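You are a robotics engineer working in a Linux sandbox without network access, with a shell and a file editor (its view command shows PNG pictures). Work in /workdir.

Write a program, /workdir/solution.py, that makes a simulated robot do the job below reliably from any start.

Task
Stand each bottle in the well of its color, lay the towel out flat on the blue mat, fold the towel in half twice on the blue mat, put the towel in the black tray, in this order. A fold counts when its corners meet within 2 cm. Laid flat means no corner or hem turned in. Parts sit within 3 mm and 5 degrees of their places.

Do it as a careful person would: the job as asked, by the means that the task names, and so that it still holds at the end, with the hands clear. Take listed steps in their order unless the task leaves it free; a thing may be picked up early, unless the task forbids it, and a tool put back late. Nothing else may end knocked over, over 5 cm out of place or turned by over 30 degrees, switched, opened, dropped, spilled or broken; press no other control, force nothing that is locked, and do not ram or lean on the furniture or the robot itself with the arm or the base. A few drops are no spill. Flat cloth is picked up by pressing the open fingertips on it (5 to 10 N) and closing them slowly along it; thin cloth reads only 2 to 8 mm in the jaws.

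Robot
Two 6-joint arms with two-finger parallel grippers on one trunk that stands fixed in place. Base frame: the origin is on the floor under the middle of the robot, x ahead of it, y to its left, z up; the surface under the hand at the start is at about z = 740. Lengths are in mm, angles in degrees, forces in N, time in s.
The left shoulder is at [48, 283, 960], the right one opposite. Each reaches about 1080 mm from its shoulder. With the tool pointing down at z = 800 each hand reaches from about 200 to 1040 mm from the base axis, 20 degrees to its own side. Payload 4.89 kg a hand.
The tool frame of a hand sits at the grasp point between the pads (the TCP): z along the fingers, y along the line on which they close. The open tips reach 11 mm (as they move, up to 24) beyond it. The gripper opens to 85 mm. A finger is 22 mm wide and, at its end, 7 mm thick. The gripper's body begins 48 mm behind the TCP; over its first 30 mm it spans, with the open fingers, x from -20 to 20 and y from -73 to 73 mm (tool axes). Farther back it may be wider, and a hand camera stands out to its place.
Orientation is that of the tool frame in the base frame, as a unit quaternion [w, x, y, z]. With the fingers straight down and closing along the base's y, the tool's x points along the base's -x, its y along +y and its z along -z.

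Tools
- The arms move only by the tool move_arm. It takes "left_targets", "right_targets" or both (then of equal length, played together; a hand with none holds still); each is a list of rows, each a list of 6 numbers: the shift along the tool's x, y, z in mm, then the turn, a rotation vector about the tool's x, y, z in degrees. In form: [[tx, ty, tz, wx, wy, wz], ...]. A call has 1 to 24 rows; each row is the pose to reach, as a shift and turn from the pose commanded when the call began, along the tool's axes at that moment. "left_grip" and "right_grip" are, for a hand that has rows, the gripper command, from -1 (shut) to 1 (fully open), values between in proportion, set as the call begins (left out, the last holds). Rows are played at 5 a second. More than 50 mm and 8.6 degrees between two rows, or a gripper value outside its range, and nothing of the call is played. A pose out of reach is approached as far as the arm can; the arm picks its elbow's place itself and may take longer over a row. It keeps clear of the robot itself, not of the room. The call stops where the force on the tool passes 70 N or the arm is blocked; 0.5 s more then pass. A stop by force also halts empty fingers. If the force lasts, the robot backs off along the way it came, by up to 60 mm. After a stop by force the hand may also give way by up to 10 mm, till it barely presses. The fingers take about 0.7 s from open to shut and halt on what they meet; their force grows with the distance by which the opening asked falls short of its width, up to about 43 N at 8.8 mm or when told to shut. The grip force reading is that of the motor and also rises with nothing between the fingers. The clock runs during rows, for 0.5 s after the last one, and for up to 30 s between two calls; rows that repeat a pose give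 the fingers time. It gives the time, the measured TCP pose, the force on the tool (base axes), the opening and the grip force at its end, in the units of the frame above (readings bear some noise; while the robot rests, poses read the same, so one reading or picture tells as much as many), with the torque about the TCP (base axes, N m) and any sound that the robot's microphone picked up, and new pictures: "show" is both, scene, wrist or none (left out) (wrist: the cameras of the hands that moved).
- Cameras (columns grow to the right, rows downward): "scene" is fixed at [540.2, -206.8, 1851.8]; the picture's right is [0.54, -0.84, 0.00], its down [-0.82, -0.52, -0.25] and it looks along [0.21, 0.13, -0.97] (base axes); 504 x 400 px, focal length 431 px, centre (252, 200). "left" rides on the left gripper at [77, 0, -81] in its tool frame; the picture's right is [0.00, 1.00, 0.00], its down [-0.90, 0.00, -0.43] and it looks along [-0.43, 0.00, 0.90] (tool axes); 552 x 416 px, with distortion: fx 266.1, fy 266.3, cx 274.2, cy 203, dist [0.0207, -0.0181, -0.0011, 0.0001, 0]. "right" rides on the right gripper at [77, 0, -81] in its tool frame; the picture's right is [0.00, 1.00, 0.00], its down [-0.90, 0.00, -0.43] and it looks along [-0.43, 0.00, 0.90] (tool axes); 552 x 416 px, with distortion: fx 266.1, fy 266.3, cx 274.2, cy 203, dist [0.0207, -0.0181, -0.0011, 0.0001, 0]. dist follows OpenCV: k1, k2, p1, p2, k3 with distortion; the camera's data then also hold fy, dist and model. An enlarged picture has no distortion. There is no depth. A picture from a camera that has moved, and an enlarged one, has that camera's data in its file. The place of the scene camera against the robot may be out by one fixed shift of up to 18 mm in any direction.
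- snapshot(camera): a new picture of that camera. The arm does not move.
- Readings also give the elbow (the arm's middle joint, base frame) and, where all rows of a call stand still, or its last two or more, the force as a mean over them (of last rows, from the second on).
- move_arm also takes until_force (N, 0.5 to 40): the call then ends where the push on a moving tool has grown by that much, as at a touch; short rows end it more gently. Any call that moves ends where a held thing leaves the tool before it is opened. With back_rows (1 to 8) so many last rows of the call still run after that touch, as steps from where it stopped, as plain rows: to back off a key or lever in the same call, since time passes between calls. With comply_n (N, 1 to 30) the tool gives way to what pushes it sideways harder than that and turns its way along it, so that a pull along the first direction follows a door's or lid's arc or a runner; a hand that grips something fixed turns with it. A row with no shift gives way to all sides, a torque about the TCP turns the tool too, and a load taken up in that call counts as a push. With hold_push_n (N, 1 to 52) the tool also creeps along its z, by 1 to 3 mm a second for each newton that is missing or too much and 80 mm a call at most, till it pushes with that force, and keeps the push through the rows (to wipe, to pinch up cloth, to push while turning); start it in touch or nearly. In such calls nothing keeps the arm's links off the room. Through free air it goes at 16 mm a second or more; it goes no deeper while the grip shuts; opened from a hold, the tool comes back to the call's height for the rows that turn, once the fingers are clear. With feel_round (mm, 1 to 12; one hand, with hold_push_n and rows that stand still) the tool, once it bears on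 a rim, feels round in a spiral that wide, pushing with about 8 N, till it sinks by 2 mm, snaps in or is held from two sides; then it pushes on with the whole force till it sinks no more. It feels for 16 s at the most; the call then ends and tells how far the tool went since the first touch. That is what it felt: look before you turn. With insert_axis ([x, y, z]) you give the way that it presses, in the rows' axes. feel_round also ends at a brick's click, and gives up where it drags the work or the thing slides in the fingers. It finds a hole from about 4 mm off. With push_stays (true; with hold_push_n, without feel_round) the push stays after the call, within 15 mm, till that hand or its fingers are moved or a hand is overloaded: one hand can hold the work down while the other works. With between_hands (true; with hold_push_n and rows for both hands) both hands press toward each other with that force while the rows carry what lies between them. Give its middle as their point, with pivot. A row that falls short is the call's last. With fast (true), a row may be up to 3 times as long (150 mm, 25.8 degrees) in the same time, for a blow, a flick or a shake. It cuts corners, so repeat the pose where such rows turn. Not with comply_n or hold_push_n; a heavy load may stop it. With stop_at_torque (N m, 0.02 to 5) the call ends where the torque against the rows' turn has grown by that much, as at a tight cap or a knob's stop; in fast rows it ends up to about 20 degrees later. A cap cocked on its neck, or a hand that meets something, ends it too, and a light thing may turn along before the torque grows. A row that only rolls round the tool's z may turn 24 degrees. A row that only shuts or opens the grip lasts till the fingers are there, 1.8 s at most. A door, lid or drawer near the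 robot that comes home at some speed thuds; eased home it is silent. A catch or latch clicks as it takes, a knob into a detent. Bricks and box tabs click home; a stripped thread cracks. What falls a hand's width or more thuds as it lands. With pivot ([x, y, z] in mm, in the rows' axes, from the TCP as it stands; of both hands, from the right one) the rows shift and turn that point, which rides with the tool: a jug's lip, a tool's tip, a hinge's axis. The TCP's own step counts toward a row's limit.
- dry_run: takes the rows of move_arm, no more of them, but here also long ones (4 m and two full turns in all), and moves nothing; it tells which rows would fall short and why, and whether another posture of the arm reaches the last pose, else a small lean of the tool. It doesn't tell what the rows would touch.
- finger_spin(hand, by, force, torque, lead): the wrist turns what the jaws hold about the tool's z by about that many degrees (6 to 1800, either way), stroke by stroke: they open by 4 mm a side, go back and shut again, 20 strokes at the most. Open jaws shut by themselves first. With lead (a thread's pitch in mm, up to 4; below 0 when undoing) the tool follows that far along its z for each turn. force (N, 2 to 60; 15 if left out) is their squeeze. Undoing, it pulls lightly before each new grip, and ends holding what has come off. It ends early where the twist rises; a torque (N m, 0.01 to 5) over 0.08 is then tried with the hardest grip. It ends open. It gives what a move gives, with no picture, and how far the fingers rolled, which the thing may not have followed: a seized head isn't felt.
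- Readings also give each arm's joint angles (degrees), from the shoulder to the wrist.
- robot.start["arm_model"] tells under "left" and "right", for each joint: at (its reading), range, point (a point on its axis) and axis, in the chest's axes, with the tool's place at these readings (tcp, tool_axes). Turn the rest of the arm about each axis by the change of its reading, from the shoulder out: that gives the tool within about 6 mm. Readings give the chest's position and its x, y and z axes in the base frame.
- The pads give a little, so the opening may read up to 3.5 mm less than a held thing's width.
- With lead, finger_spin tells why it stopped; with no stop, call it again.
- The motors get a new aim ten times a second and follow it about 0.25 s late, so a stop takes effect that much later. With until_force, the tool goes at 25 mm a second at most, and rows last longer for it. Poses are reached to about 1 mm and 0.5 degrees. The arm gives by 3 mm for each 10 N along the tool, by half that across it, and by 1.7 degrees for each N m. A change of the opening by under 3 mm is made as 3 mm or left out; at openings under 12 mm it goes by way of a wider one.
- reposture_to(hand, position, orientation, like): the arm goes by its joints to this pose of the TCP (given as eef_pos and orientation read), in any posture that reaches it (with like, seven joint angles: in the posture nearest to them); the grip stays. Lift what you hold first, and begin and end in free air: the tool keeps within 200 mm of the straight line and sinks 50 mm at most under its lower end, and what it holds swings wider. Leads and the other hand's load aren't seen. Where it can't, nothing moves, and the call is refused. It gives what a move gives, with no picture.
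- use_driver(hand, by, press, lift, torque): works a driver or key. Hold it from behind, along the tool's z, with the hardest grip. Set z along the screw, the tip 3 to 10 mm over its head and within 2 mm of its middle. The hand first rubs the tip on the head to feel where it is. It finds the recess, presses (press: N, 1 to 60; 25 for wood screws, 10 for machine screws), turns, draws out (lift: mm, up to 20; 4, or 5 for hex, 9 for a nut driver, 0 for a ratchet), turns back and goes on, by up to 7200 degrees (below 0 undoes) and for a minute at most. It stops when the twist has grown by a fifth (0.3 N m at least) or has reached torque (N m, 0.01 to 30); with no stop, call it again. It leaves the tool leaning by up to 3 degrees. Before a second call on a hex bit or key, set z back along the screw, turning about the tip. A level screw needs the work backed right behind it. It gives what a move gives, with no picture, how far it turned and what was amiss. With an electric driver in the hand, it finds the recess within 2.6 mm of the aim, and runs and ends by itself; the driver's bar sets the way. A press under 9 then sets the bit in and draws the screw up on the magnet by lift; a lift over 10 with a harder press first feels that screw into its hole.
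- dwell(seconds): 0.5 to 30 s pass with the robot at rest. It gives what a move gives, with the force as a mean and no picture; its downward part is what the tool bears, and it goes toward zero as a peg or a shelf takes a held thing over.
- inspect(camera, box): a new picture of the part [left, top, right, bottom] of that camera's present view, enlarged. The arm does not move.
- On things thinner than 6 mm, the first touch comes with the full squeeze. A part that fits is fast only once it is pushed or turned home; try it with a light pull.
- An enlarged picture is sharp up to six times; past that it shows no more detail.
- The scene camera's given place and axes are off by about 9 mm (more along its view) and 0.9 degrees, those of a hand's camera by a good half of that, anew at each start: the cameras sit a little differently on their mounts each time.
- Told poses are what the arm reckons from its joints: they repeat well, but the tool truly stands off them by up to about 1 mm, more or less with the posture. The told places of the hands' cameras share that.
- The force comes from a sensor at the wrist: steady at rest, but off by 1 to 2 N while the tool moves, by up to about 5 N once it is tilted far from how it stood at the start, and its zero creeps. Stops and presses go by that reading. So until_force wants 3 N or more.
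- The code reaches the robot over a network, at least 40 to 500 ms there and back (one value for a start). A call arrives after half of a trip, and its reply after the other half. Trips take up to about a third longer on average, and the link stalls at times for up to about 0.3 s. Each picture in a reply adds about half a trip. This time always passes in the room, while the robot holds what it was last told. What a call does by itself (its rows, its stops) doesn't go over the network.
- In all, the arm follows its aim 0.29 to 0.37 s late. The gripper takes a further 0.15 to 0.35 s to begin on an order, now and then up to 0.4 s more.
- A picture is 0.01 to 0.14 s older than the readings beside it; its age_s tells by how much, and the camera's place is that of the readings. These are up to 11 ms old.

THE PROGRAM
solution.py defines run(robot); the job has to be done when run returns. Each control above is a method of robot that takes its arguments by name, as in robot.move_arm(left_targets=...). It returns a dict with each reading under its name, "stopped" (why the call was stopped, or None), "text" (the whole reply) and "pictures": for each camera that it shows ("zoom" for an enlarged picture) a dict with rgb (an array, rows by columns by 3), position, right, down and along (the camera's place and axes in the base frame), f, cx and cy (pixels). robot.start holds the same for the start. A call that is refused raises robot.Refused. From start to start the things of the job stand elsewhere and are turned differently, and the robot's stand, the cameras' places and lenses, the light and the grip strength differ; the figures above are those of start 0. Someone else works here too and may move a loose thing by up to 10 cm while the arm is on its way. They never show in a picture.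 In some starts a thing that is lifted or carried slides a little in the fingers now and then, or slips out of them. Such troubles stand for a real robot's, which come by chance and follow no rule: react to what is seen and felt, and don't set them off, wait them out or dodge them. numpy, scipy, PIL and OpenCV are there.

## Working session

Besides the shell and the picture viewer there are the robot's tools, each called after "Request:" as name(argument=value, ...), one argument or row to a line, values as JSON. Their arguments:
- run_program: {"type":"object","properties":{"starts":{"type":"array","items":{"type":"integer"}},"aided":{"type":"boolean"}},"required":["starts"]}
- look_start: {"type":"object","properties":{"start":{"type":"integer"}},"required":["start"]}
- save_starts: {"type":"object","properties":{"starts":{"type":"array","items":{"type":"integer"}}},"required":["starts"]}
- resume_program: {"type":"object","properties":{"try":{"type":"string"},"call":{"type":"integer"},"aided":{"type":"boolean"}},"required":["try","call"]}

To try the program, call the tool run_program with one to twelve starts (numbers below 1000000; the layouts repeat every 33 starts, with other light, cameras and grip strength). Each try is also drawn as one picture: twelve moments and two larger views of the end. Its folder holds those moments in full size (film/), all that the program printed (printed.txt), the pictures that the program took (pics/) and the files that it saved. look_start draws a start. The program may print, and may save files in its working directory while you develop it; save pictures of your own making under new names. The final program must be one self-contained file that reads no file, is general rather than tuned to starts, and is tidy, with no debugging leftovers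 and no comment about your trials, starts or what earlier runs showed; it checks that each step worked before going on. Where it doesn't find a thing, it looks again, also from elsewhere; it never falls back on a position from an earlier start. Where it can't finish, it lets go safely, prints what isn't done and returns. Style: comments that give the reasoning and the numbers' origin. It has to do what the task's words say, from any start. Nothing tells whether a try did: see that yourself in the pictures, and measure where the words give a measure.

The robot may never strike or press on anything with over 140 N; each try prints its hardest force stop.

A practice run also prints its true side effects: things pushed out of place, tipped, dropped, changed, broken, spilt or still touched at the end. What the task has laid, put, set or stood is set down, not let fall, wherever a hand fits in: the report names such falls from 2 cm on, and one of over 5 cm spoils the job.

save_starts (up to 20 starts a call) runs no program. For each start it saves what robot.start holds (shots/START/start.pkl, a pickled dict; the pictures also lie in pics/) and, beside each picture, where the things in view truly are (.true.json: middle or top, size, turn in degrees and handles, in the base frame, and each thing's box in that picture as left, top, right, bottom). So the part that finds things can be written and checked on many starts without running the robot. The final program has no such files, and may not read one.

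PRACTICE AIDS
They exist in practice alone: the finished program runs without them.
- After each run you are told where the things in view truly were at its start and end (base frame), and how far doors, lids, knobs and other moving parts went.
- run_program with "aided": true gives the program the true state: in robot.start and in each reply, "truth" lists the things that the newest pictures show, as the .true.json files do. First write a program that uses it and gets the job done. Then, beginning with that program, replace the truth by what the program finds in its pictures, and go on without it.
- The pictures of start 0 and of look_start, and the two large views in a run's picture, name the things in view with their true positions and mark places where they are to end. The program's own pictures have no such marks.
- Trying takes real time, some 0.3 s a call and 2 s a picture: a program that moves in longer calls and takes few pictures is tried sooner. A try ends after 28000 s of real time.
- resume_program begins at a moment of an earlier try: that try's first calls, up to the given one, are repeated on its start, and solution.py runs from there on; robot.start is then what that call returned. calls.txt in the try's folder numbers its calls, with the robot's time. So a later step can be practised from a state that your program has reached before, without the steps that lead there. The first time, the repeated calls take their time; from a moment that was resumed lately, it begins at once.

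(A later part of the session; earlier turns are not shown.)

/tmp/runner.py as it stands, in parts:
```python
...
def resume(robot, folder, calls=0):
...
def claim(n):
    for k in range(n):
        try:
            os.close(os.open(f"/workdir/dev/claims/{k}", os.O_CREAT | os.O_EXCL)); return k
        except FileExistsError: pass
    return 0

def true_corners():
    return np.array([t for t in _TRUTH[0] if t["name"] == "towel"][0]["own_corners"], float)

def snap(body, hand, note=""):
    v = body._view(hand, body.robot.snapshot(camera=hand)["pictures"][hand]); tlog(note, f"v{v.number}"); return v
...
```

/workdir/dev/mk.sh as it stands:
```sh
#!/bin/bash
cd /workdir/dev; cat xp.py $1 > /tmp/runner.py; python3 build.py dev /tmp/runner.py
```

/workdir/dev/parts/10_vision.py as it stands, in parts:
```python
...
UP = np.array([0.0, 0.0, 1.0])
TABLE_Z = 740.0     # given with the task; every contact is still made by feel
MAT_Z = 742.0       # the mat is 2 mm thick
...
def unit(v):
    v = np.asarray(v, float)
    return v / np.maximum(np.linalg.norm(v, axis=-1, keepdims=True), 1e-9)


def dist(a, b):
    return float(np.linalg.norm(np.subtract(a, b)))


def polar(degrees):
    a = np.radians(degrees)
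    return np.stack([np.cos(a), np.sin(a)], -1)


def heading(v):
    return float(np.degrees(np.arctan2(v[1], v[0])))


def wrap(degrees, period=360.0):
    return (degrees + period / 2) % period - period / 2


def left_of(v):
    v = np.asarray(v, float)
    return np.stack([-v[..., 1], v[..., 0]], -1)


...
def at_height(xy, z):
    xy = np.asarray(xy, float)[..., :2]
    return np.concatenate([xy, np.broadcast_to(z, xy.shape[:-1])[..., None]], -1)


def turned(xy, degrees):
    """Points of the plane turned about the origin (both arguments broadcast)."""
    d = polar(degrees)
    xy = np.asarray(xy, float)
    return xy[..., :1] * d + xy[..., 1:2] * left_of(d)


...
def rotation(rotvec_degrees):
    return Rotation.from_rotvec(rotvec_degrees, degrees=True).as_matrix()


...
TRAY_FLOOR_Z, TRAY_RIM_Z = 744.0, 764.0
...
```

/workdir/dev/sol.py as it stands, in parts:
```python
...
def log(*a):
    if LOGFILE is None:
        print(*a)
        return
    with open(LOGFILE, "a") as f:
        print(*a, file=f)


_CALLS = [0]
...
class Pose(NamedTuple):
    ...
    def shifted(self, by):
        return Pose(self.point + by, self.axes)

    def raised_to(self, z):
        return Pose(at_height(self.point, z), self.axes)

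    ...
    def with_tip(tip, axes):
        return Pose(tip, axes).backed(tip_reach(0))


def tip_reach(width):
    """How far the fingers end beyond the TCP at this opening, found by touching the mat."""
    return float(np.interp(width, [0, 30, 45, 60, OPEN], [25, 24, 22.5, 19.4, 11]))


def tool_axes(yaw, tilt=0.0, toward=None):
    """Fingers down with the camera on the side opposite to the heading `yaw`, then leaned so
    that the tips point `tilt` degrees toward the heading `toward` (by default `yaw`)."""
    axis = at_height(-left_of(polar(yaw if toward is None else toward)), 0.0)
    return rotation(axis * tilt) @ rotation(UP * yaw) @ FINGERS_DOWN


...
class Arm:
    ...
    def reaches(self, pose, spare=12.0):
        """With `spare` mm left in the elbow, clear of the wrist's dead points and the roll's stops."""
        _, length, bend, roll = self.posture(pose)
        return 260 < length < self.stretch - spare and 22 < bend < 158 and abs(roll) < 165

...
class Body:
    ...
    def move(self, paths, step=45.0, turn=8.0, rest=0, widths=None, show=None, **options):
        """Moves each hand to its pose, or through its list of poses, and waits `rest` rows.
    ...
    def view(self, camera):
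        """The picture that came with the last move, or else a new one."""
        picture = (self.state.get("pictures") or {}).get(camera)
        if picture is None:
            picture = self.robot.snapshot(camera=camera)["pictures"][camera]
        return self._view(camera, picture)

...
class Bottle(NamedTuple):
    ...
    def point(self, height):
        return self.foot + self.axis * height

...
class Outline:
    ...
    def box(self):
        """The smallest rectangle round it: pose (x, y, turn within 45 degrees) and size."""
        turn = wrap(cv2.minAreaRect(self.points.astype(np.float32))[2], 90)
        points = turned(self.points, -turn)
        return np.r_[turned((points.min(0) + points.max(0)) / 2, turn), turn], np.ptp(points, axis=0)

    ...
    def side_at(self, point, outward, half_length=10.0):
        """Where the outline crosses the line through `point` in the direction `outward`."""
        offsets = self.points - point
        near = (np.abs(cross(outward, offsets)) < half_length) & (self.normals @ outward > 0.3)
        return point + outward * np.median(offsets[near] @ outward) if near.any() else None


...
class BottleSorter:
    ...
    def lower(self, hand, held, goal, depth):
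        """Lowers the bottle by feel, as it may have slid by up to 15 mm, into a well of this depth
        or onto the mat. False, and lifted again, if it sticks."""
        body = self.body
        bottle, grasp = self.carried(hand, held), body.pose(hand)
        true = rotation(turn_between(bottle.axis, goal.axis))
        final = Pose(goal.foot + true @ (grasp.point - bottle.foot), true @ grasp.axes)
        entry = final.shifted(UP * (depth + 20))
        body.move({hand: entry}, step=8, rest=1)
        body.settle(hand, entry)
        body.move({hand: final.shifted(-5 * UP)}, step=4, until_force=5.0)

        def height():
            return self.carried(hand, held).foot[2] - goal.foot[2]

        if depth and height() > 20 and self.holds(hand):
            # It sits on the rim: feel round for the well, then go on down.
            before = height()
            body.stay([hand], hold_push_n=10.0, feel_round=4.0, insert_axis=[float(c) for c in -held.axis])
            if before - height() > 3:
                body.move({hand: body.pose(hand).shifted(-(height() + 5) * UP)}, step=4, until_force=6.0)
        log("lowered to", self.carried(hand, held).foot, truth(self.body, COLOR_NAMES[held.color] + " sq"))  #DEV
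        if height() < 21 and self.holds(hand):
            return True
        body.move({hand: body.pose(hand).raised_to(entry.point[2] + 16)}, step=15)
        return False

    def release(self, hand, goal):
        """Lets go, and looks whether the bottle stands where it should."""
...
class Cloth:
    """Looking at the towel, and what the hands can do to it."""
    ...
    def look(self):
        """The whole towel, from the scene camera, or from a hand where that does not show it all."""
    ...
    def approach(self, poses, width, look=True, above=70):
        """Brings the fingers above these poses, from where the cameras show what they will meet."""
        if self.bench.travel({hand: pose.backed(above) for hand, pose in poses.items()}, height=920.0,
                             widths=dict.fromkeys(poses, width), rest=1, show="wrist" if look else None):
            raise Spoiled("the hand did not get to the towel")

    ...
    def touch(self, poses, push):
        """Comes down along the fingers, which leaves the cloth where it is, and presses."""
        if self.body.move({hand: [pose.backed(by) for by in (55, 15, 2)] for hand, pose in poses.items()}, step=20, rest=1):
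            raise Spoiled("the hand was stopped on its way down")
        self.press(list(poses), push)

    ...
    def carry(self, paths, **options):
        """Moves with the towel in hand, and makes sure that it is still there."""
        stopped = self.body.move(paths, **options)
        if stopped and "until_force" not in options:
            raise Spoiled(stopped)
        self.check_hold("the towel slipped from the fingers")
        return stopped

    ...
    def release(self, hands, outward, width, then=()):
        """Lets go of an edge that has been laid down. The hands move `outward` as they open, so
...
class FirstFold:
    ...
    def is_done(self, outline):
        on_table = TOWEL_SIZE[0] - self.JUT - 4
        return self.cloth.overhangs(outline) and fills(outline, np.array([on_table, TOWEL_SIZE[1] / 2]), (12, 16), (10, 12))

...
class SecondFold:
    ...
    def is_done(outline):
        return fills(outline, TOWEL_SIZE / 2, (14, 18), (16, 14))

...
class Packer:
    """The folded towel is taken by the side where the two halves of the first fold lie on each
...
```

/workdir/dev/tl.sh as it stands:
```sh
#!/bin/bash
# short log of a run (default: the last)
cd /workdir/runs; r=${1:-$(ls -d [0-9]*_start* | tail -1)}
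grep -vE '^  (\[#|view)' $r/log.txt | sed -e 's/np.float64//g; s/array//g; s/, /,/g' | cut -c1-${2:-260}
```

```bash
cd /workdir/dev; cat parts/40_bench.py parts/35_cloth_vision.py; cat xp.py; cat raw.py; ./tl.sh 070
```

```text
# ---------------------------------------------------------------- the work place

class GiveUp(Exception):
    """A step cannot be finished; the text says why."""


class Bench:
    """Where the mat, the caddy, the tray and the bottles are, and moves that keep clear of them."""

    TRAVEL_Z = 970.0    # a carried bottle then passes 38 mm over the tips of the others

    def __init__(self, body):
        self.body = body
        self.poses = {}
        self.bottles = {}
        self.near_edge = None

    # ---- getting about

    def route(self, hand, goal, height):
        """Up to `height`, across, and down to the goal."""
        arm, here = self.body.arms[hand], self.body.pose(hand)
        return [arm.nearest(here.raised_to(max(here.point[2], height))) if here.point[2] < height - 1 else here,
                arm.nearest(goal.raised_to(height)) if goal.point[2] < height - 1 else goal, goal]

    def travel(self, goals, height=TRAVEL_Z, **options):
        return self.body.move({hand: self.route(hand, goal, height) for hand, goal in goals.items()}, **options)

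    @staticmethod
    def rest_pose(hand):
        """Beside the trunk, where the arm hides nothing of the table from the scene camera."""
        return Pose(np.array([470.0, 520.0 * SIDE[hand], 1000.0]), tool_axes(0))

    def park(self, hands=HANDS, **options):
        away = {hand: self.rest_pose(hand) for hand in hands
                if dist(self.body.pose(hand).point, self.rest_pose(hand).point) > 20}
        if away:
            self.travel(away, **options)

    def look_from(self, spots, **options):
        """Pictures from the hands' cameras, the fingers pointing down at (x, y, z, yaw)."""
        goals = {hand: self.body.arms[hand].nearest(Pose(np.array(spot[:3], float), tool_axes(spot[3])))
                 for hand, spot in spots.items()}
        self.travel(goals, height=900.0, rest=2, show="wrist", widths=dict.fromkeys(spots, OPEN), **options)
        return {hand: self.body.view(hand) for hand in spots}

    def inside(self, name, size, points, margin=0.0):
        return (np.abs(local(points, self.poses[name])) < np.array(size) / 2 + margin).all(-1)

    def surface_z(self, points):
        """Height of what a thing would lie on."""
        z = np.where(self.inside("mat", MAT_SIZE, points), MAT_Z, TABLE_Z)
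        return np.where(self.inside("tray", TRAY_SIZE, points), TRAY_FLOOR_Z, z)

    def clearance(self, points, skip=None):
        """Least distance of the points from the bottles (but one), the caddy and the far side,
        where the instruction card leans back from about 30 mm behind the mat."""
        gaps = [bottle.distance(points).min() for color, bottle in self.bottles.items() if color != skip]
        beyond = np.c_[np.abs(local(points, self.poses["caddy"])) - CADDY_SIZE / 2, points[:, 2] - CADDY_Z]
        gaps.append(beyond.max(1).min())
        far = self.poses["mat"][0] + MAT_SIZE[0] / 2 + 30
        gaps.append((far + 0.25 * (points[:, 2] - TABLE_Z) - points[:, 0]).min())
        return min(gaps)

    # ---- the mat, the caddy and the tray

    def search(self, name, view, reach=None):
        """Finds a flat thing in a view, anywhere or near its last place: pose, score and sighting."""
        pattern = PATTERNS[name]
        step, turn = {"mat": (15, 6), "tray": (15, 10), "caddy": (12, 20)}[name]
        if reach is None:
            centres = grid(np.arange(600, 1040, step), np.arange(-750, 750, step))
            turns = np.arange(-90, pattern.period - 90, turn)
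        else:
            centres = self.poses[name][:2] + grid(*[around(reach, step / 2)] * 2)
            turns = self.poses[name][2] + around(reach / 4, turn / 2) * (name != "mat")
        pose, score = pattern.search(view, centres, np.unique(turns))
        pose, sighting = pattern.measure(view, pose)
        return pose, score, sighting

    def find(self, name):
        """Looks for a flat thing with the scene camera and then from the hands, till it is found."""
        for hand, y in ((None, 0), ("right", -380), ("right", -80), ("left", 250), (None, 0)):
            if hand is None:
                self.park(rest=2, show="scene")
                view = self.body.view("scene")
            else:
                self.park([other for other in HANDS if other != hand])
                view = self.look_from({hand: (780, y, 1080, 0)})[hand]
            pose, score, sighting = self.search(name, view)
            log("find", name, pose, score)  #DEV
            if score > 0.55:
                self.poses[name] = pose
                return view, name, sighting
        raise GiveUp(f"the {name} was not found")

    def survey(self):
        """Finds everything, and measures how the cameras sit: the wells leave a bottle about
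        1 mm of play, while the cameras' given places are some 5 mm off. Seen from several
        sides and heights, the caddy and the mat only stay put with the right correction."""
        sightings = [self.find("mat"), self.find("caddy")]
        tray_view = self.find("tray")[0]
        (mat_x, mat_y, _), (caddy_x, caddy_y, _) = self.poses["mat"], self.poses["caddy"]
        overhead = []
        for left, right in (((1080, 0), (1020, 0)), ((1000, -80), (910, -80)),
                            ((930, 10), (910, 0)), ((1000, 90), (910, 80))):
            views = self.look_from({"left": (mat_x - 60, max(mat_y + 110, caddy_y + 400), *left),
                                    "right": (caddy_x, caddy_y, *right)})
            overhead += views.values()
            for hand, name in (("left", "mat"), ("right", "caddy"), ("right", "mat")):
                _, score, sighting = self.search(name, views[hand], reach=45)
                if score > 0.35 and len(sighting[0]) > 25:
                    sightings.append((views[hand], name, sighting))
        self.calibrate(sightings)
        for view in overhead + [tray_view]:
            view.set_fix(self.body.fixes[view.camera])
        self.poses["tray"] = self.search("tray", tray_view, reach=60)[0]
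        self.find_near_edge(sightings[0][0])
        self.find_bottles(COLOR_NAMES, overhead)

    def find_near_edge(self, view):
        """The x at which the table ends toward the robot; the mat's edge if that does not show."""
        mat_x, mat_y, _ = self.poses["mat"]
        xs = mat_x - MAT_SIZE[0] / 2 - np.arange(0, 150, 2.0)
        points = at_height(grid(xs, mat_y + around(400, 20)), TABLE_Z)
        share = (view.label_at(points) == TABLE).reshape(len(xs), -1).mean(1)
        self.near_edge = xs[share >= 0.7 * share.max()].min()
        log("near edge", self.near_edge - mat_x)  #DEV

    def calibrate(self, sightings):
        """Fits the cameras' fixes. A sighting that fits badly (of a thing that was moved in
        between, say) is left out and the fit repeated."""
        poses = {name: self.poses[name] for name in ("mat", "caddy")}
        while True:
            fixes, found, misfits = fit_cameras(sightings, poses)
            log("calibrate", fixes, found, np.array(misfits) * 10)  #DEV
            if max(misfits) < 1.0 or len(sightings) <= 6:
                break
            sightings.pop(int(np.argmax(misfits)))
        self.body.fixes = fixes
        self.poses.update(found)

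    def check_caddy(self, view):
        """Measures the caddy anew in a near view. False if it does not show there."""
        pattern = PATTERNS["caddy"]
        pose, sighting = pattern.measure(view, self.poses["caddy"])
        if pattern.scores(view, pose[None])[0] < 0.4:
            pose, score, sighting = self.search("caddy", view, reach=120)
            if score < 0.4:
                return False
        log("caddy", pose, len(sighting[0]), pattern.scores(view, pose[None])[0], truth(self.body, "caddy"))  #DEV
        if len(sighting[0]) >= 40:
            self.move_caddy(pose)
        return True

    def move_caddy(self, pose):
        """Notes the caddy's new place; the bottles that stand in it go along."""
        for color, bottle in self.bottles.items():
            if self.in_well(bottle):
                self.bottles[color] = bottle._replace(foot=at_height(placed(WELLS[color], pose), bottle.foot[2]))
        self.poses["caddy"] = pose

    def check_tray(self, view):
        """Measures the tray anew in a near view, if it shows there."""
        pose, score, sighting = self.search("tray", view, reach=120)
        log("tray", self.poses["tray"], pose, score, len(sighting[0]), truth(self.body, "tray"))  #DEV
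        if score > 0.6 and len(sighting[0]) > 40:
            self.poses["tray"] = pose

    def refind_caddy(self):
        old = self.poses["caddy"]
        self.find("caddy")
        new, self.poses["caddy"] = self.poses["caddy"], old
        self.move_caddy(new)

    # ---- the bottles

    def at_home(self, color):
        return Bottle(color, at_height(placed(WELLS[color], self.poses["caddy"]), WELL_FLOOR_Z), UP)

    def in_well(self, bottle):
        return bottle.upright and dist(bottle.foot, self.at_home(bottle.color).foot) < 6

    def astray(self):
        return [color for color in COLOR_NAMES if color not in self.bottles or not self.in_well(self.bottles[color])]

    def check_wells(self):
        """Looks into the caddy from above and notes which bottles stand in their wells."""
        self.park(["left"])
        for again in (False, True):
            x, y, _ = self.poses["caddy"]
            view = self.look_from({"right": (x + 50, y, 1010, 0)})["right"]
            if self.check_caddy(view) or again:
                break
            self.refind_caddy()
        for color in COLOR_NAMES:
            if stands_there(view, self.at_home(color)):
                self.bottles[color] = self.at_home(color)
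            elif color not in self.astray():
                del self.bottles[color]

    def free_places(self, centre=None, reach=130):
        """Points of the table's top, outside the caddy, where a bottle could be."""
        if centre is None:
            xy = grid(np.arange(560, self.poses["mat"][0] + 260, 5), np.arange(-780, 780, 5))
        else:
            xy = centre[:2] + grid(*[around(reach, 4)] * 2)
        xy = xy[~self.inside("caddy", CADDY_SIZE, xy, 8)]
        return at_height(xy, self.surface_z(xy))

    def find_bottles(self, colors, views):
        """Finds bottles anywhere on the table. In one slanted view a standing bottle looks much
        like a lying one, so each candidate is judged by the three views that show it best."""
        places = self.free_places()
        for color in colors:
            found = [find_bottle(view, color, places, lying) for view in views for lying in (False, True)]
            best, best_score = None, 0.5
            for bottle, own_score in found:
                if own_score > 0.5:
                    scores = sorted(bottle_scores(view, color, bottle.foot[None], bottle.axis[None])[0] for view in views)
                    score = 0.9 * np.mean(scores[-3:]) + 0.1 * own_score
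                    if score > best_score:
                        best, best_score = bottle, score
            log("bottle", COLOR_NAMES[color], best, best_score)  #DEV
            self.bottles.pop(color, None)
            if best is not None:
                self.bottles[color] = best

    def recount_bottles(self):
        """Looks over the whole table for the bottles that are not in their wells."""
        self.check_wells()
        mat_x, mat_y, _ = self.poses["mat"]
        self.park(rest=2, show="scene")
        whole = self.body.view("scene")
        views = [self.body.close_up(whole, at_height(grid([560, 1080], [mat_y - 500, mat_y + 350]), TABLE_Z))]
        for shift in (0, 1):
            views += self.look_from({"left": (mat_x - 110 + 90 * shift, mat_y + 240 - 100 * shift, 1060, -30 * shift),
                                     "right": (mat_x - 20 - 90 * shift, mat_y - 200 - 100 * shift, 1060, 30 - 30 * shift)}).values()
        self.find_bottles(self.astray(), views)
# ---------------------------------------------------------------- seeing the towel

TOWEL_SIZE = np.array([296.0, 396.0])   # measured lying flat; the stripes run the long way
LAYER = 1.2                             # thickness of the cloth, by feel
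STRIPE_INSET = 15.0                     # the outer stripes run 11.5 and 18.5 mm from the long hems


def is_beige(rgb):
    """The towel's ground: its red is 1.06 of its green and 1.25 of its blue. The arms are greyer."""
    red, green, blue = np.moveaxis(rgb, -1, 0)
    return (red > 0.96 * green) & (red < 1.2 * green) & (red > 1.13 * blue) & (red < 1.55 * blue) & (red > 70)


def is_pale(rgb):
    """The mat's and the table's red is 0.7 of their green: this limit lies half way to the
    towel's, and so marks a blurred hem in its middle."""
    return (rgb[..., 0] > 0.93 * rgb[..., 1]) & (rgb[..., 0] > 48)


class Corner(NamedTuple):
    point: np.ndarray
    inward: np.ndarray      # halves its angle
    hem: np.ndarray         # along the side that has a stripe beside it: the long hem
    angle: float
    score: float            # 1 if it looks like one of the towel's own corners, 0 if not at all

    @property
    def across(self):
        """Square to the long hem, into the cloth."""
        return left_of(self.hem) * np.sign(cross(self.hem, self.inward))

    @property
    def short_hem(self):
        return 2 * (self.inward @ self.hem) * self.inward - self.hem


class Outline:
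    """The towel as one view shows it from above, on a grid of millimetres from `low` to `high`.
    `allowed` tells where it can lie: the floor, the caddy and the card are beige too."""

    def __init__(self, view, low, high, allowed, z):
        self.view, self.low, self.z = view, np.floor(low), z
        xy = np.stack(np.meshgrid(*[np.arange(a, b) for a, b in zip(self.low, high)]), -1)
        colors = view.color_at(at_height(xy, z))
        usable = allowed(xy) & (view.label_at(at_height(xy, z)) != UNSEEN)
        sure = cv2.morphologyEx((is_beige(colors) & usable).astype(np.uint8), cv2.MORPH_OPEN, disc(3))
        self.beige = is_pale(colors) & usable & (cv2.dilate(sure, disc(13)) > 0)
        # The stripes are as blue as the mat and 6 mm wide: closing the gaps takes them in.
        count, parts = cv2.connectedComponents(cv2.morphologyEx(self.beige.astype(np.uint8), cv2.MORPH_CLOSE, disc(13)))
        # What else is pale on the table has no stripes.
        sizes = np.minimum(np.bincount(parts[sure > 0], minlength=count),
                           30 * np.bincount(parts[colors[..., 2] > colors[..., 0]], minlength=count))
        sizes[0] = 0
        self.points, self.corners, self.area = np.zeros((0, 2)), [], 0.0
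        if sizes.max() > 1000:
            contour = max(cv2.findContours((parts == sizes.argmax()).astype(np.uint8), cv2.RETR_EXTERNAL,
                                           cv2.CHAIN_APPROX_NONE)[0], key=len)
            self._trace(contour[:, 0].astype(float) + self.low)

    def _trace(self, points):
        """Spaces the outline's points evenly, anticlockwise, and finds its corners."""
        points = sum(np.roll(points, k, 0) for k in range(-2, 3)) / 5
        signed = cross(points, np.roll(points, -1, 0)).sum() / 2
        points = points if signed > 0 else points[::-1]
        lengths = np.r_[0, np.cumsum(np.linalg.norm(np.diff(points, axis=0), axis=1))]
        points = np.stack([np.interp(np.arange(lengths[-1]), lengths, c) for c in points.T], 1)
        self.normals = -left_of(unit(np.roll(points, -4, 0) - np.roll(points, 4, 0)))
        self.points, self.area = points + 0.5 * self.normals, abs(signed) + len(points) / 2
        self.centre = (points.min(0) + points.max(0)) / 2
        ahead, behind = unit(np.roll(points, -24, 0) - points), unit(np.roll(points, 24, 0) - points)
        angles = np.degrees(np.arctan2(cross(ahead, behind), (ahead * behind).sum(1))) % 360
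        sharpest = np.min([np.roll(angles, k) for k in range(-22, 23)], 0)
        self.corners = [self._corner(i) for i in np.flatnonzero((angles == sharpest) & (angles < 140))]

    def _corner(self, index):
        tip = self.points[index]
        sides = [self.points.take(index + way * np.arange(5, 36), 0, mode="wrap") for way in (1, -1)]
        a, b = (unit(side[-12:].mean(0) - side[:12].mean(0)) for side in sides)
        angle = np.degrees(np.arctan2(cross(a, b), a @ b)) % 360
        if not 30 < angle < 150:
            return Corner(tip, unit(sides[0][-1] + sides[1][-1] - 2 * tip), a, angle, 0.0)
        meeting = sides[0].mean(0) + a * cross(sides[1].mean(0) - sides[0].mean(0), b) / cross(a, b)
        blunt = dist(meeting, tip)
        score, hem, _ = max((self._striped(meeting, a, b), a, 0), (self._striped(meeting, b, a), b, 1), key=lambda s: s[0])
        score *= np.interp(abs(angle - 90), [15, 45], [1, 0.3]) * np.interp(blunt, [5, 14], [1, 0.3])
        return Corner(meeting if blunt < 6 else tip, unit(a + b), hem, angle, float(score))

    def _beige_share(self, points):
        u, v = np.rint(points - self.low).astype(int).T
        return self.beige[v.clip(0, len(self.beige) - 1), u.clip(0, self.beige.shape[1] - 1)].mean()

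    def _striped(self, corner, hem, other):
        """How well the cloth shows a stripe at its proper distance from this side of a corner."""
        def beige(insets):
            spots = grid(np.arange(7, 42, 2), insets)
            return self._beige_share(corner + other * (spots[:, 1:] / abs(cross(hem, other))) + hem * spots[:, :1])

        return max(beige([inset - 7]) * (1 - beige([inset])) * beige([inset + 9, inset + 18])
                   for inset in STRIPE_INSET + around(5, 1))

    def stripe_runs_on(self, corner):
        """How much of a corner's stripe still shows 110 to 190 mm on, from 0 to 1."""
        steps = np.arange(110, 190, 2.0)[:, None]
        lines = [corner.point + corner.across * (STRIPE_INSET + shift) + steps * turned(corner.hem, turn)
                 for shift, turn in grid(around(8, 2), around(10, 1))]
        return max((1 - self._beige_share(line)) * self._beige_share(line + 12 * corner.across)
                   * self._beige_share(line - 8 * corner.across) for line in lines)

    def __bool__(self):
        return bool(self.area > 2500)

    def open_share(self):
        """Share of the outline that borders on the bare table or mat, and not on something in the way."""
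        labels = [self.view.label_at(at_height(self.points + self.normals * out, self.z)) for out in (5, 12)]
        return float(np.isin(labels, (TABLE, MAT)).any(0).mean())

    def extreme(self, direction):
        return self.points[np.argmax(self.points @ direction)]

    def corner_near(self, point, within):
        near = [corner for corner in self.corners if dist(corner.point, point) < within]
        return min(near, key=lambda corner: dist(corner.point, point) - 15 * corner.score, default=None)

    def covers(self, point):
        return bool(self) and cv2.pointPolygonTest(self.points.astype(np.float32), tuple(map(float, point)), True) > -5

    def box(self):
        """The smallest rectangle round it: pose (x, y, turn within 45 degrees) and size."""
        turn = wrap(cv2.minAreaRect(self.points.astype(np.float32))[2], 90)
        points = turned(self.points, -turn)
        return np.r_[turned((points.min(0) + points.max(0)) / 2, turn), turn], np.ptp(points, axis=0)

    def extents(self):
        """Its extents along the two sides of that rectangle (columns), at 13 stations (rows)."""
        pose, size = self.box()
        points = local(self.points, pose)
        return np.array([[np.ptp(points[np.abs(points[:, 1 - k] - share * size[1 - k]) < 4, k]) for k in (0, 1)]
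                         for share in np.linspace(-0.4, 0.4, 13)])

    def four_corners(self):
        """Near right, far right, far left, near left; those that are blunt score nothing."""
        found = []
        for outward in polar(self.box()[0][2] + np.array([-135, -45, 45, 135])):
            tip = self.extreme(outward)
            found.append(self.corner_near(tip, 12) or Corner(tip, -outward, left_of(outward), 180.0, 0.0))
        return found

    def side_at(self, point, outward, half_length=10.0):
        """Where the outline crosses the line through `point` in the direction `outward`."""
        offsets = self.points - point
        near = (np.abs(cross(outward, offsets)) < half_length) & (self.normals @ outward > 0.3)
        return point + outward * np.median(offsets[near] @ outward) if near.any() else None


def strip_of(view, middle, outward, along, across, z):
    """Colors of a straight strip of the table: one row for each offset in `along` the edge
    through `middle`, one column for each offset in `across` it, outward."""
    xy = middle + along[:, None, None] * left_of(outward) + across[None, :, None] * outward
    return view.color_at(at_height(xy, z))


def hem_offset(view, middle, outward, half_length, reach=25.0, z=MAT_Z + LAYER):
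    """How far outward of `middle` the cloth ends, or None if no straight edge shows there."""
    along, across = around(half_length, 1.0), around(reach, 0.25)
    cloth = is_pale(strip_of(view, middle, outward, along, across, z))
    share = cloth.mean(0)
    if share[:8].mean() < 0.6 or share[-8:].mean() > 0.2:
        return None
    return float(across[np.flatnonzero(share > 0.5 * share[:8].mean())[-1]])


def ledge(view, hem, outward, half_length, reach=24.0):
    """Width of the bare strip between a hem and the edge of a layer that lies on it, or 0. Seen
    from outside, that edge shows as a step from its dark side to its lit top."""
    across = -np.arange(1.0, reach, 0.25)
    colors = strip_of(view, hem, outward, around(half_length, 1.0), across, MAT_Z + 2 * LAYER)
    light = cv2.GaussianBlur(np.log(colors[..., 0] + 10), (0, 0), 1.5)
    steps = np.median(light[:, 6:] - light[:, :-6], axis=0)
    log("ledge", np.round(steps[6:].max(), 3), -across[9 + steps[6:].argmax()], np.round(np.sort(steps[6:])[-12], 3))  #DEV
    return float(-across[9 + steps[6:].argmax()]) if steps[6:].max() > 0.12 else 0.0
# helpers for experiments (appended after the dev build)
def resume(robot, folder, calls=0):
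    robot = Spy(robot); _CALLS[0] = calls
    d = _pickle.load(open(f"/workdir/runs/{folder}/bench.pkl", "rb"))
    robot.start.setdefault("arm_model", d["arm_model"])
    body = Body(robot); bench = Bench(body)
    body.fixes = d["fixes"]; bench.poses = d["poses"]; bench.bottles = {c: Bottle(*b) for c, b in d["bottles"].items()}
    bench.near_edge = d.get("near_edge", bench.poses["mat"][0] - 208)
    dump_bench(bench)
    return body, bench

P = lambda *p: np.array(p, float)
import os
def claim(n):
    for k in range(n):
        try:
            os.close(os.open(f"/workdir/dev/claims/{k}", os.O_CREAT | os.O_EXCL)); return k
        except FileExistsError: pass
    return 0

def true_corners():
    return np.array([t for t in _TRUTH[0] if t["name"] == "towel"][0]["own_corners"], float)

def snap(body, hand, note=""):
    v = body._view(hand, body.robot.snapshot(camera=hand)["pictures"][hand]); tlog(note, f"v{v.number}"); return v
# raw.py run cols scale n n n ... [box=l,t,r,b]: the program's own pictures
import sys,pickle,numpy as np,cv2
a=[x for x in sys.argv[4:] if '=' not in x]; box=[x for x in sys.argv[4:] if '=' in x]
ims=[]
for n in a:
    run,n=n.split(':') if ':' in n else (sys.argv[1],n)
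    run=run if 'start' in run else '%s_start%s'%tuple(run.split('s'))
    im=pickle.load(open(f'../runs/{run}/v{int(n):03d}.pkl','rb'))['picture']['rgb'][...,:3]
    if box: l,t,r,b=map(int,box[0][4:].split(',')); im=im[t:b,l:r]
    s=float(sys.argv[3]); im=cv2.resize(np.ascontiguousarray(im),None,fx=s,fy=s,interpolation=cv2.INTER_CUBIC)
    if ims: im=cv2.resize(im,ims[0].shape[1::-1])
    cv2.putText(im,f'{run[:3]}s{run[9:]}:{n}',(3,12),0,0.42,(255,255,0),1); ims.append(im)
c=int(sys.argv[2])
while len(ims)%c: ims.append(np.zeros_like(ims[0]))
cv2.imwrite('../pics/m.png',np.vstack([np.hstack(ims[i:i+c]) for i in range(0,len(ims),c)])[...,::-1])grep: 070/log.txt: No such file or directory
```

```bash
cd /workdir/dev; cat tl.sh; ./tl.sh | head -60; python3 raw.py 070s12 3 0.9 6 7 8 9 10 11
```

```text
#!/bin/bash
# short log of a run (default: the last)
cd /workdir/runs; r=${1:-$(ls -d [0-9]*_start* | tail -1)}
grep -vE '^  (\[#|view)' $r/log.txt | sed -e 's/np.float64//g; s/array//g; s/, /,/g' | cut -c1-${2:-260}
variant 16 25 42 183
T #185 look [[870,-99,746],[872,-99,745],[869,-91,743],[866,-95,752]] 0.26 767.0 d01 2 d23 10 d03 8 d12 9 max 10 v2 area 0.250 open 1.00 [797.   -2.3   0. ] [149.  203.6] [144.4 199.1] [149.  203.6] [(872,-99,0.9),(871,99,1.0),(726,101,0.0),(723,-104,0.1)]
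T #192 scooped [[870,-99,746],[872,-99,745],[869,-91,743],[867,-95,752]] 0.25 767.0 d01 2 d23 10 d03 8 d12 9 max 10 v3
chord heading 132.23509364683605 dx -173.95941171549134
T #194 halfway [[820,-8,746],[822,-7,745],[815,-5,743],[814,-9,752]] 0.25 767.0 d01 2 d23 10 d03 9 d12 8 max 11 v4
T #196 dragged [[735,15,746],[736,17,745],[730,14,743],[731,11,752]] 0.24 767.0 d01 2 d23 10 d03 8 d12 7 max 10 v5
T #198 opened [[735,15,746],[736,17,745],[730,14,743],[731,10,752]] 0.25 759.0 d01 2 d23 10 d03 9 d12 7 max 11
T #202 look [[735,15,746],[736,17,745],[730,14,743],[731,10,752]] 0.25 759.0 d01 2 d23 10 d03 9 d12 7 max 11 v7 area 0.192 open 0.79 [662.1 -60.4   1.8] [155.8 150.5] [151.  147.3] [155.3 150.3] [(742,-134,0.1),(736,17,0.1),(587,10,1.0),(586,-138,0.1)]
turn 2.2483744798592524 y -64.61875207199952 depth 36.46001370760433
T #207 gripped [[735,15,746],[736,17,745],[730,14,743],[731,10,752]] 0.25 763.0 d01 2 d23 10 d03 9 d12 7 max 11 v9
T #209  [[689,-9,768],[731,17,744],[725,13,743],[710,-14,772]] 0.12 959.0 d01 55 d23 42 d03 22 d12 7 max 55 v10
T #210 hanging [[686,-13,768],[731,17,744],[725,13,743],[708,-16,771]] 0.12 959.0 d01 59 d23 44 d03 22 d12 7 max 59
lean 270 10
T #212 beside the tray [[895,-138,763],[879,-93,745],[882,-101,743],[914,-118,768]] 0.12 962.0 d01 51 d23 44 d03 28 d12 9 max 51 v11
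lean 262 6
lean 190 0
lean 120 0
T #214 at the rim [[885,-162,752],[885,-107,744],[889,-110,743],[903,-143,746]] 0.21 839.0 d01 56 d23 36 d03 27 d12 5 max 56 v12
lean 30 0
lean -35 0
lean -62.53998629239567 0
T #216 in the tray [[866,-299,753],[924,-232,762],[924,-239,752],[867,-302,761]] 0.25 783.0 d01 89 d23 85 d03 9 d12 12 max 90 v13
T #218 opened [[865,-300,754],[923,-233,764],[923,-238,757],[867,-303,761]] 0.26 780.0 d01 89 d23 86 d03 8 d12 9 max 90
T #220 look [[865,-300,754],[923,-233,765],[923,-238,757],[867,-303,761]] 0.27 773.0 d01 89 d23 86 d03 8 d12 9 max 90 v14 area 0.288 open 0.20 [ 913.4 -372.9  -24.8] [164.6 280. ] [100.6 125.2] [159.1 274.5] [(933,-502,0.1),(1029,-319,0.0),(927,-224,1.0),(836,
fills [-47.4 -72.8] [-6.5 41.3] [11.1 76.5] [16.6 82. ] 1.154
tray False
calls 220
```

View /workdir/pics/m.png

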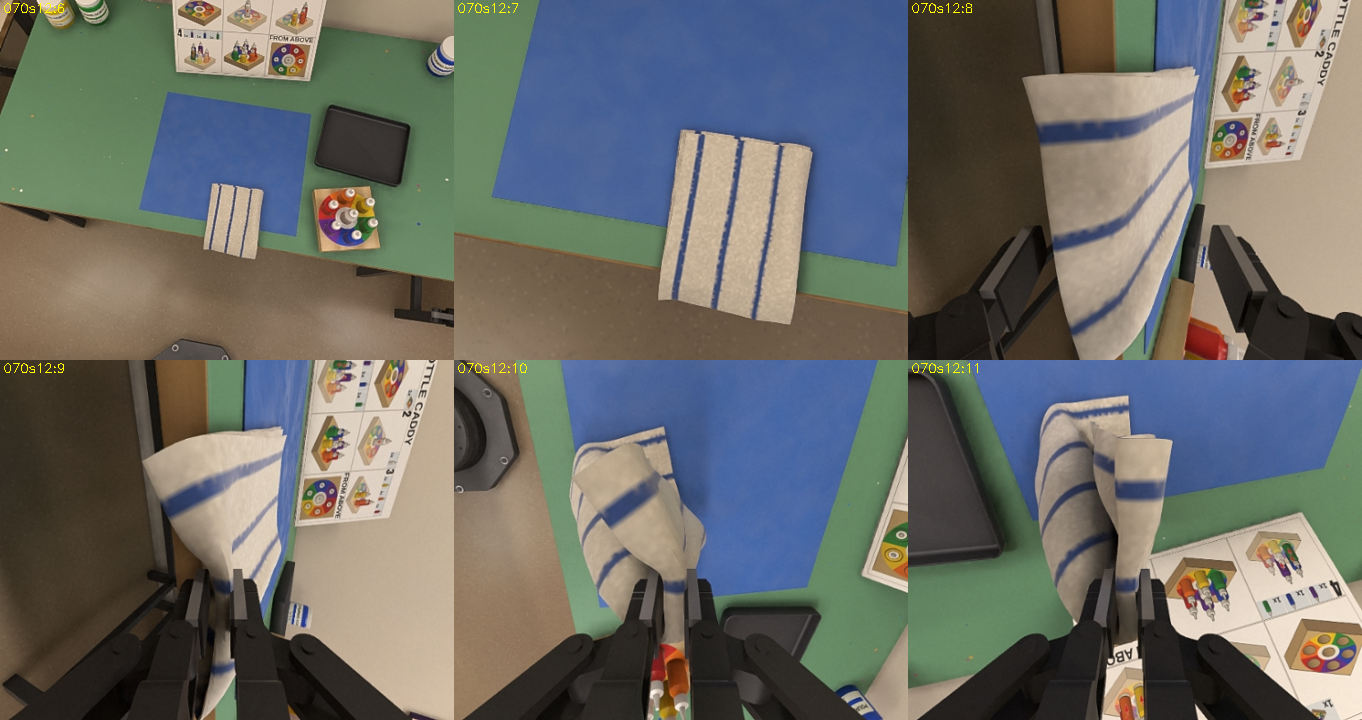

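```bash
cd /workdir/dev; ls ../runs | tail -8; ./tl.sh 068_start12 200; ./tl.sh 069_start12 200 | tail -14; ls ../runs/068_start12/*.pkl | wc -l; grep -n "CADDY_Z\b\|TRAY_" parts/10_vision.py | head
```

```text
063_start12
064_start12
065_start12
066_start12
067_start12
068_start12
069_start12
070_start12
variant 16 10 30
T #185 look [[870,-99,746],[872,-99,745],[869,-91,743],[866,-95,752]] 0.26 767.0 d01 2 d23 10 d03 8 d12 9 max 10 v2 area 0.250 open 1.00 [797.   -2.3   0. ] [149.  203.6] [144.4 199.1] [149.  203.6] [
T #192 scooped [[869,-99,746],[871,-99,745],[868,-91,743],[865,-95,752]] 0.24 777.0 d01 2 d23 10 d03 8 d12 9 max 10 v3
T #194 dragged [[687,-102,746],[689,-102,745],[687,-93,743],[683,-98,752]] 0.23 775.0 d01 2 d23 11 d03 8 d12 9 max 11 v4
T #196 opened [[686,-102,746],[688,-102,744],[687,-93,743],[680,-99,752]] 0.23 766.0 d01 3 d23 13 d03 9 d12 9 max 13
T #205 look [[686,-102,746],[688,-102,744],[687,-93,743],[680,-99,752]] 0.23 766.0 d01 3 d23 13 d03 9 d12 9 max 13 v7 area 0.175 open 0.71 [639.  -4.   0.] [105. 201.] [102.  198.7] [105. 201.] [(689,
T #210 gripped [[684,-101,746],[686,-101,744],[687,-93,743],[678,-98,752]] 0.23 765.0 d01 3 d23 14 d03 9 d12 8 max 14 v12
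T #212  [[681,-72,816],[678,-61,809],[675,-49,804],[689,-75,827]] 0.09 955.0 d01 13 d23 37 d03 14 d12 13 max 37 v13
T #213 hanging [[681,-72,816],[678,-61,809],[674,-49,804],[689,-75,827]] 0.09 955.0 d01 13 d23 38 d03 14 d12 14 max 38
T #216 over the tray [[1005,-468,790],[1006,-461,783],[1003,-448,778],[1011,-474,801]] 0.1 933.0 d01 10 d23 36 d03 14 d12 14 max 36 v14
T #218 in the tray [[944,-516,745],[946,-514,745],[942,-483,745],[940,-510,751]] 0.21 793.0 d01 3 d23 28 d03 9 d12 31 max 33 v15
T #220 opened [[946,-517,745],[948,-514,745],[943,-483,745],[942,-511,751]] 0.23 784.0 d01 4 d23 29 d03 9 d12 31 max 34
T #222 look [[946,-517,745],[948,-514,745],[943,-483,745],[942,-511,751]] 0.24 783.0 d01 4 d23 29 d03 9 d12 31 max 34 v16 area 0.241 open 0.09 [ 903.4 -402.6  -14.5] [157.4 206.7] [125.6 196.6] [157.4
fills [-22.4  -1.4] [-5.6  2.6] [9.4 6.9] [9.4 8.7] 0.963
tray True
calls 222
T #185 look [[870,-99,746],[872,-99,745],[869,-91,743],[866,-95,752]] 0.26 767.0 d01 2 d23 10 d03 8 d12 9 max 10 v2 area 0.250 open 1.00 [797.   -2.3   0. ] [149.  203.6] [144.4 199.1] [149.  203.6] [
T #191 scooped [[870,-99,746],[872,-99,745],[869,-91,743],[866,-95,752]] 0.24 777.0 d01 2 d23 10 d03 8 d12 9 max 10 v3
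T #193 dragged [[693,-99,746],[694,-100,745],[692,-91,743],[689,-96,752]] 0.23 774.0 d01 2 d23 11 d03 8 d12 9 max 11 v4
T #195 opened [[690,-100,746],[692,-101,744],[692,-91,743],[684,-98,752]] 0.24 766.0 d01 3 d23 14 d03 9 d12 10 max 14
T #201 gripped [[690,-102,746],[691,-102,744],[691,-92,743],[677,-98,751]] 0.23 770.0 d01 2 d23 17 d03 14 d12 10 max 17 v6
T #203  [[682,-55,791],[679,-42,789],[682,-27,798],[695,-64,817]] 0.1 955.0 d01 13 d23 44 d03 30 d12 18 max 44 v7
T #204 hanging [[682,-56,791],[679,-43,789],[682,-27,798],[695,-64,817]] 0.1 955.0 d01 13 d23 44 d03 30 d12 19 max 44
T #207 over the tray [[1082,-368,775],[1083,-377,776],[1068,-400,784],[1042,-349,792]] 0.1 934.0 d01 9 d23 58 d03 47 d12 29 max 58 v8
T #209 in the tray [[1003,-295,745],[994,-297,768],[1000,-340,756],[984,-330,745]] 0.21 797.0 d01 25 d23 22 d03 40 d12 45 max 46 v9
T #211 opened [[1001,-293,747],[993,-295,767],[999,-337,754],[982,-329,745]] 0.22 794.0 d01 22 d23 21 d03 41 d12 44 max 45
T #213 look [[1001,-293,746],[993,-296,768],[998,-338,754],[983,-329,745]] 0.24 789.0 d01 24 d23 20 d03 40 d12 45 max 46 v10 area 0.236 open 0.00 [ 925.  -393.6    3. ] [167.7 202.6] [119.  158.1] [15
fills [-29.  -39.9] [ 2.6 -5.1] [11.2  4.4] [19.7  4.6] 0.943
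tray False
calls 213
17
6:CADDY_Z = 776.0     # the caddy is a block 36 mm high
286:    return Pattern(CADDY_Z, 360, spots, edges)
289:MAT_SIZE, TRAY_SIZE = (380.0, 450.0), (194.0, 244.0)    # measured, mm
290:TRAY_FLOOR_Z, TRAY_RIM_Z = 744.0, 764.0
293:            "tray": rectangle_pattern((TABLE_Z + TRAY_RIM_Z) / 2, np.add(TRAY_SIZE, 7), DARK, 30),
```

```bash
cd /workdir/dev; python3 raw.py 068s12 3 0.9 7 8 9 10 11 12 || ls ../runs/068_start12
```

```text
(no output)
```

View /workdir/pics/m.png

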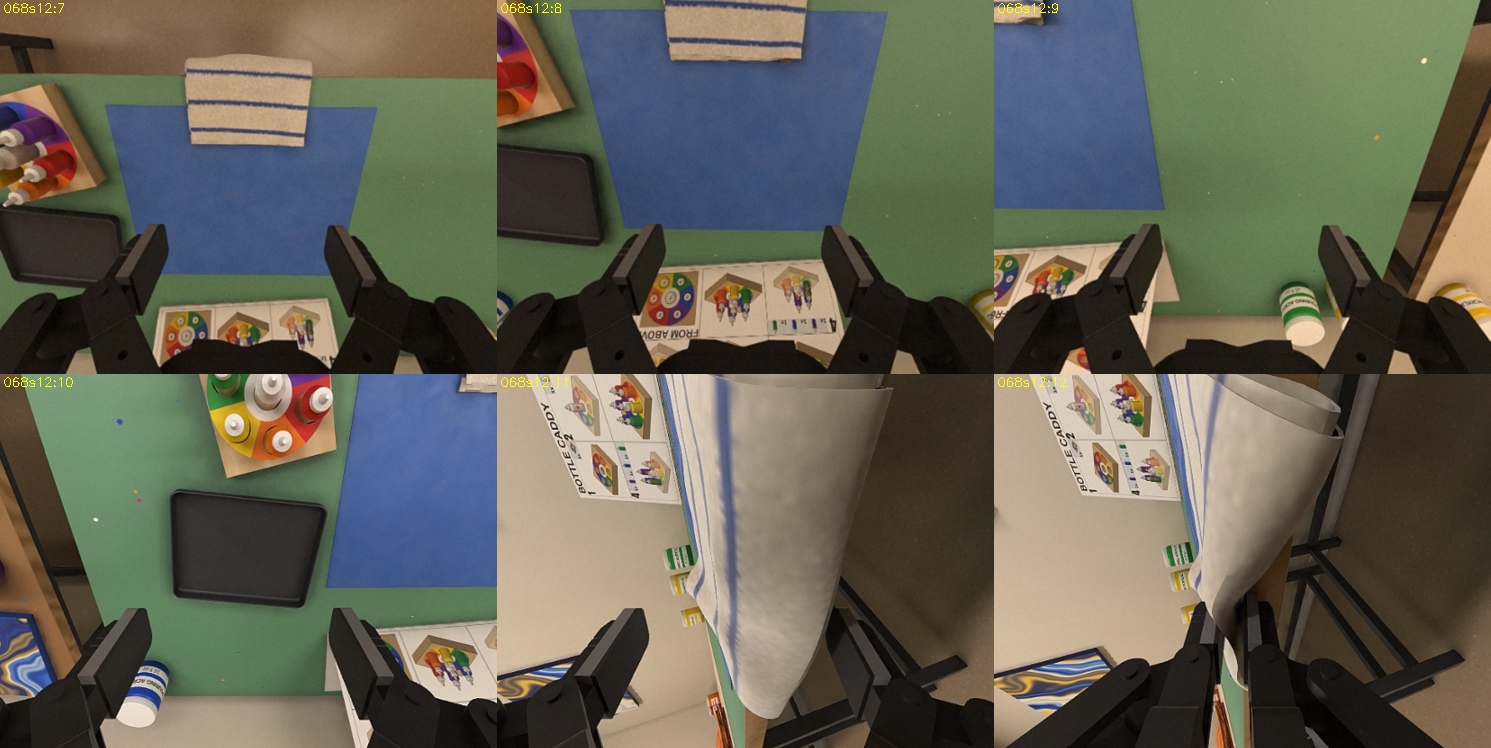

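```bash
cd /workdir/dev; cat > r4.py <<'EOF'
def shallow(cloth, edge, inward, D, side, slope=10.0, push=5.0):
    body = cloth.body; W = D + 8
    axes = tool_axes(heading(inward) - 90 * side, slope, heading(inward)); s = abs(axes[2, 1])
    grip = Pose(at_height(edge + (D - W / 2) * inward, MAT_Z + (W / 2 + 7) * s + 1) - tip_reach(W) * axes[:, 2], axes)
    cloth.approach({"right": grip}, W, look=False)
    cloth.touch({"right": grip}, push); cloth.holding.add("right")
    start = body.pose("right")
    for opening in np.linspace(W, 0, int(np.ceil(W / 12)) + 1)[1:]:
        aim = start.shifted(at_height(inward * (W - max(opening, 4)) / 2, 0.0)).raised_to(body.pose("right").point[2])
        body.move({"right": aim}, rest=1, widths={"right": opening}, hold_push_n=push)
    snap(body, "right", "scooped")

def run(robot):
    body, bench = resume(robot, "066_start12", 183)
    cloth = Cloth(bench); packer = Packer(cloth)
    k = claim(4)
    D, inset, mode = [(18, 20, "rigid"), (18, 20, "trail")][k]
    log("variant", D, inset, mode)
    arm = body.arms["right"]
    try:
        outline = cloth.look()
        pose, _ = outline.box(); inward = polar(pose[2])
        closed = outline.side_at(pose[:2] - 40 * inward, left_of(inward), 20)
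        edge = outline.side_at(closed - inset * left_of(inward), -inward, 12)
        shallow(cloth, edge, inward, D, -1)
        here = body.pose("right"); h0 = here.tip[:2]
        c0 = true_corners().mean(0)[:2]; a0 = heading(c0 - h0)
        def held(xy, turn, z):
            axes = rotation(turn * UP) @ here.axes
            tip = at_height(xy, z); out = at_height(-left_of(unit((tip - arm.base)[:2])), 0.0)
            for more in range(0, 70, 2):
                p = Pose.with_tip(tip, rotation(out * more) @ axes)
                if arm.reaches(p, 18): break
            if more: log("lean", xy, more)
            return p
        def report(note, turn, scene=False):
            snap(body, "right", note)
            c = true_corners().mean(0)[:2]; h = body.pose("right").tip[:2]
            log("   turn wanted", round(turn), "is", round(wrap(heading(c - h) - a0)), "length", round(dist(c, h)), "hold", h)
            if scene: body.view("scene")
        Z = MAT_Z + 8
        tray = bench.poses["tray"]; tt = wrap(tray[2], 180)
        off = h0 - pose[:2]
        goal_turn = tt - 180 - pose[2]
        goal = tray[:2] + turned(off, goal_turn)
        log("off", off, "goal", goal, goal_turn, "caddy", bench.poses["caddy"], "tray", tray)
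        L = 150.0; th0 = heading(off)
        if mode == "rigid":
            h = h0 + [0, 150]
            cloth.carry({"right": [held(h0, 0, Z), held(h, 0, Z)]}, step=14, rest=1); report("translated", 0, True)
            centre = h - off
            for a, b in ((0, -90), (-90, goal_turn)):
                cloth.carry({"right": [held(centre + turned(off, t), t, Z) for t in np.linspace(a, b, 7)[1:]]}, step=14, rest=1); report("spun", b, True)
            h = np.array([min(goal[0], bench.poses["mat"][0] + 170), tray[1] + 270])
            cloth.carry({"right": [held(h, goal_turn, Z)]}, step=14, rest=1); report("before the tray", goal_turn, True)
            cloth.carry({"right": [held(goal + [0, 290], goal_turn, TABLE_Z + 40), held(goal + [0, 200], goal_turn, TABLE_Z + 65), held(goal + [0, 130], goal_turn, TABLE_Z + 60)]}, step=12, rest=1); report("on the rim", goal_turn, True)
            cloth.carry({"right": [held(goal + [0, 40], goal_turn, TABLE_Z + 40), held(goal, goal_turn, TRAY_FLOOR_Z + 14)]}, step=12, rest=1); report("in the tray", goal_turn, True)
        else:
            rear = h0 - L * polar(th0) + 110 * polar(th0); r = 40.0
            centre = rear - r * left_of(polar(th0))
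            end = goal - L * polar(th0 + goal_turn)
            d = end - centre; run_heading = heading(d) - np.degrees(np.arcsin(r / np.linalg.norm(d)))
            run_heading = th0 - (th0 - run_heading) % 360
            log("run", run_heading, end)
            st = lambda rear, th, z: held(rear + L * polar(th), th - th0, z)
            cloth.carry({"right": [held(h0, 0, Z), st(rear, th0, Z)]}, step=14, rest=1); report("pulled", 0)
            ths = np.linspace(th0, run_heading, 17)
            for part in (ths[1:9], ths[9:]):
                cloth.carry({"right": [st(centre + r * left_of(polar(t)), t, Z) for t in part]}, step=14, rest=1); report("turned", part[-1] - th0, True)
            back = lambda s, z: st(end - s * polar(run_heading), run_heading, TABLE_Z + z)
            cloth.carry({"right": [back(380, 10), back(300, 45), back(220, 65), back(130, 60)]}, step=12, rest=1); report("on the rim", run_heading - th0, True)
            cloth.carry({"right": [back(30, 45)]}, step=12, rest=1); report("over the tray", run_heading - th0, True)
            th1 = th0 + goal_turn
            cloth.carry({"right": [st(end - 30 * (1 - s) * polar(run_heading), run_heading + s * (th1 - run_heading), TABLE_Z + 45 - 27 * s ** 3) for s in np.linspace(0, 1, 6)[1:]]}, step=12, rest=1); report("in the tray", goal_turn, True)
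        cloth.release(["right"], polar(tt), 26.0)
        log("tray", packer.is_done())
    except Spoiled as e: log("SPOILED", e)
    log("calls", _CALLS[0])
EOF
rm -f claims/*; ./mk.sh r4.py; sed -n 1,60p parts/10_vision.py | grep -n "def " 
```

```text
9:def unit(v):
14:def dist(a, b):
18:def polar(degrees):
23:def heading(v):
27:def wrap(degrees, period=360.0):
31:def left_of(v):
36:def cross(a, b):
40:def at_height(xy, z):
45:def turned(xy, degrees):
52:def placed(xy, pose):
57:def local(xy, pose):
```

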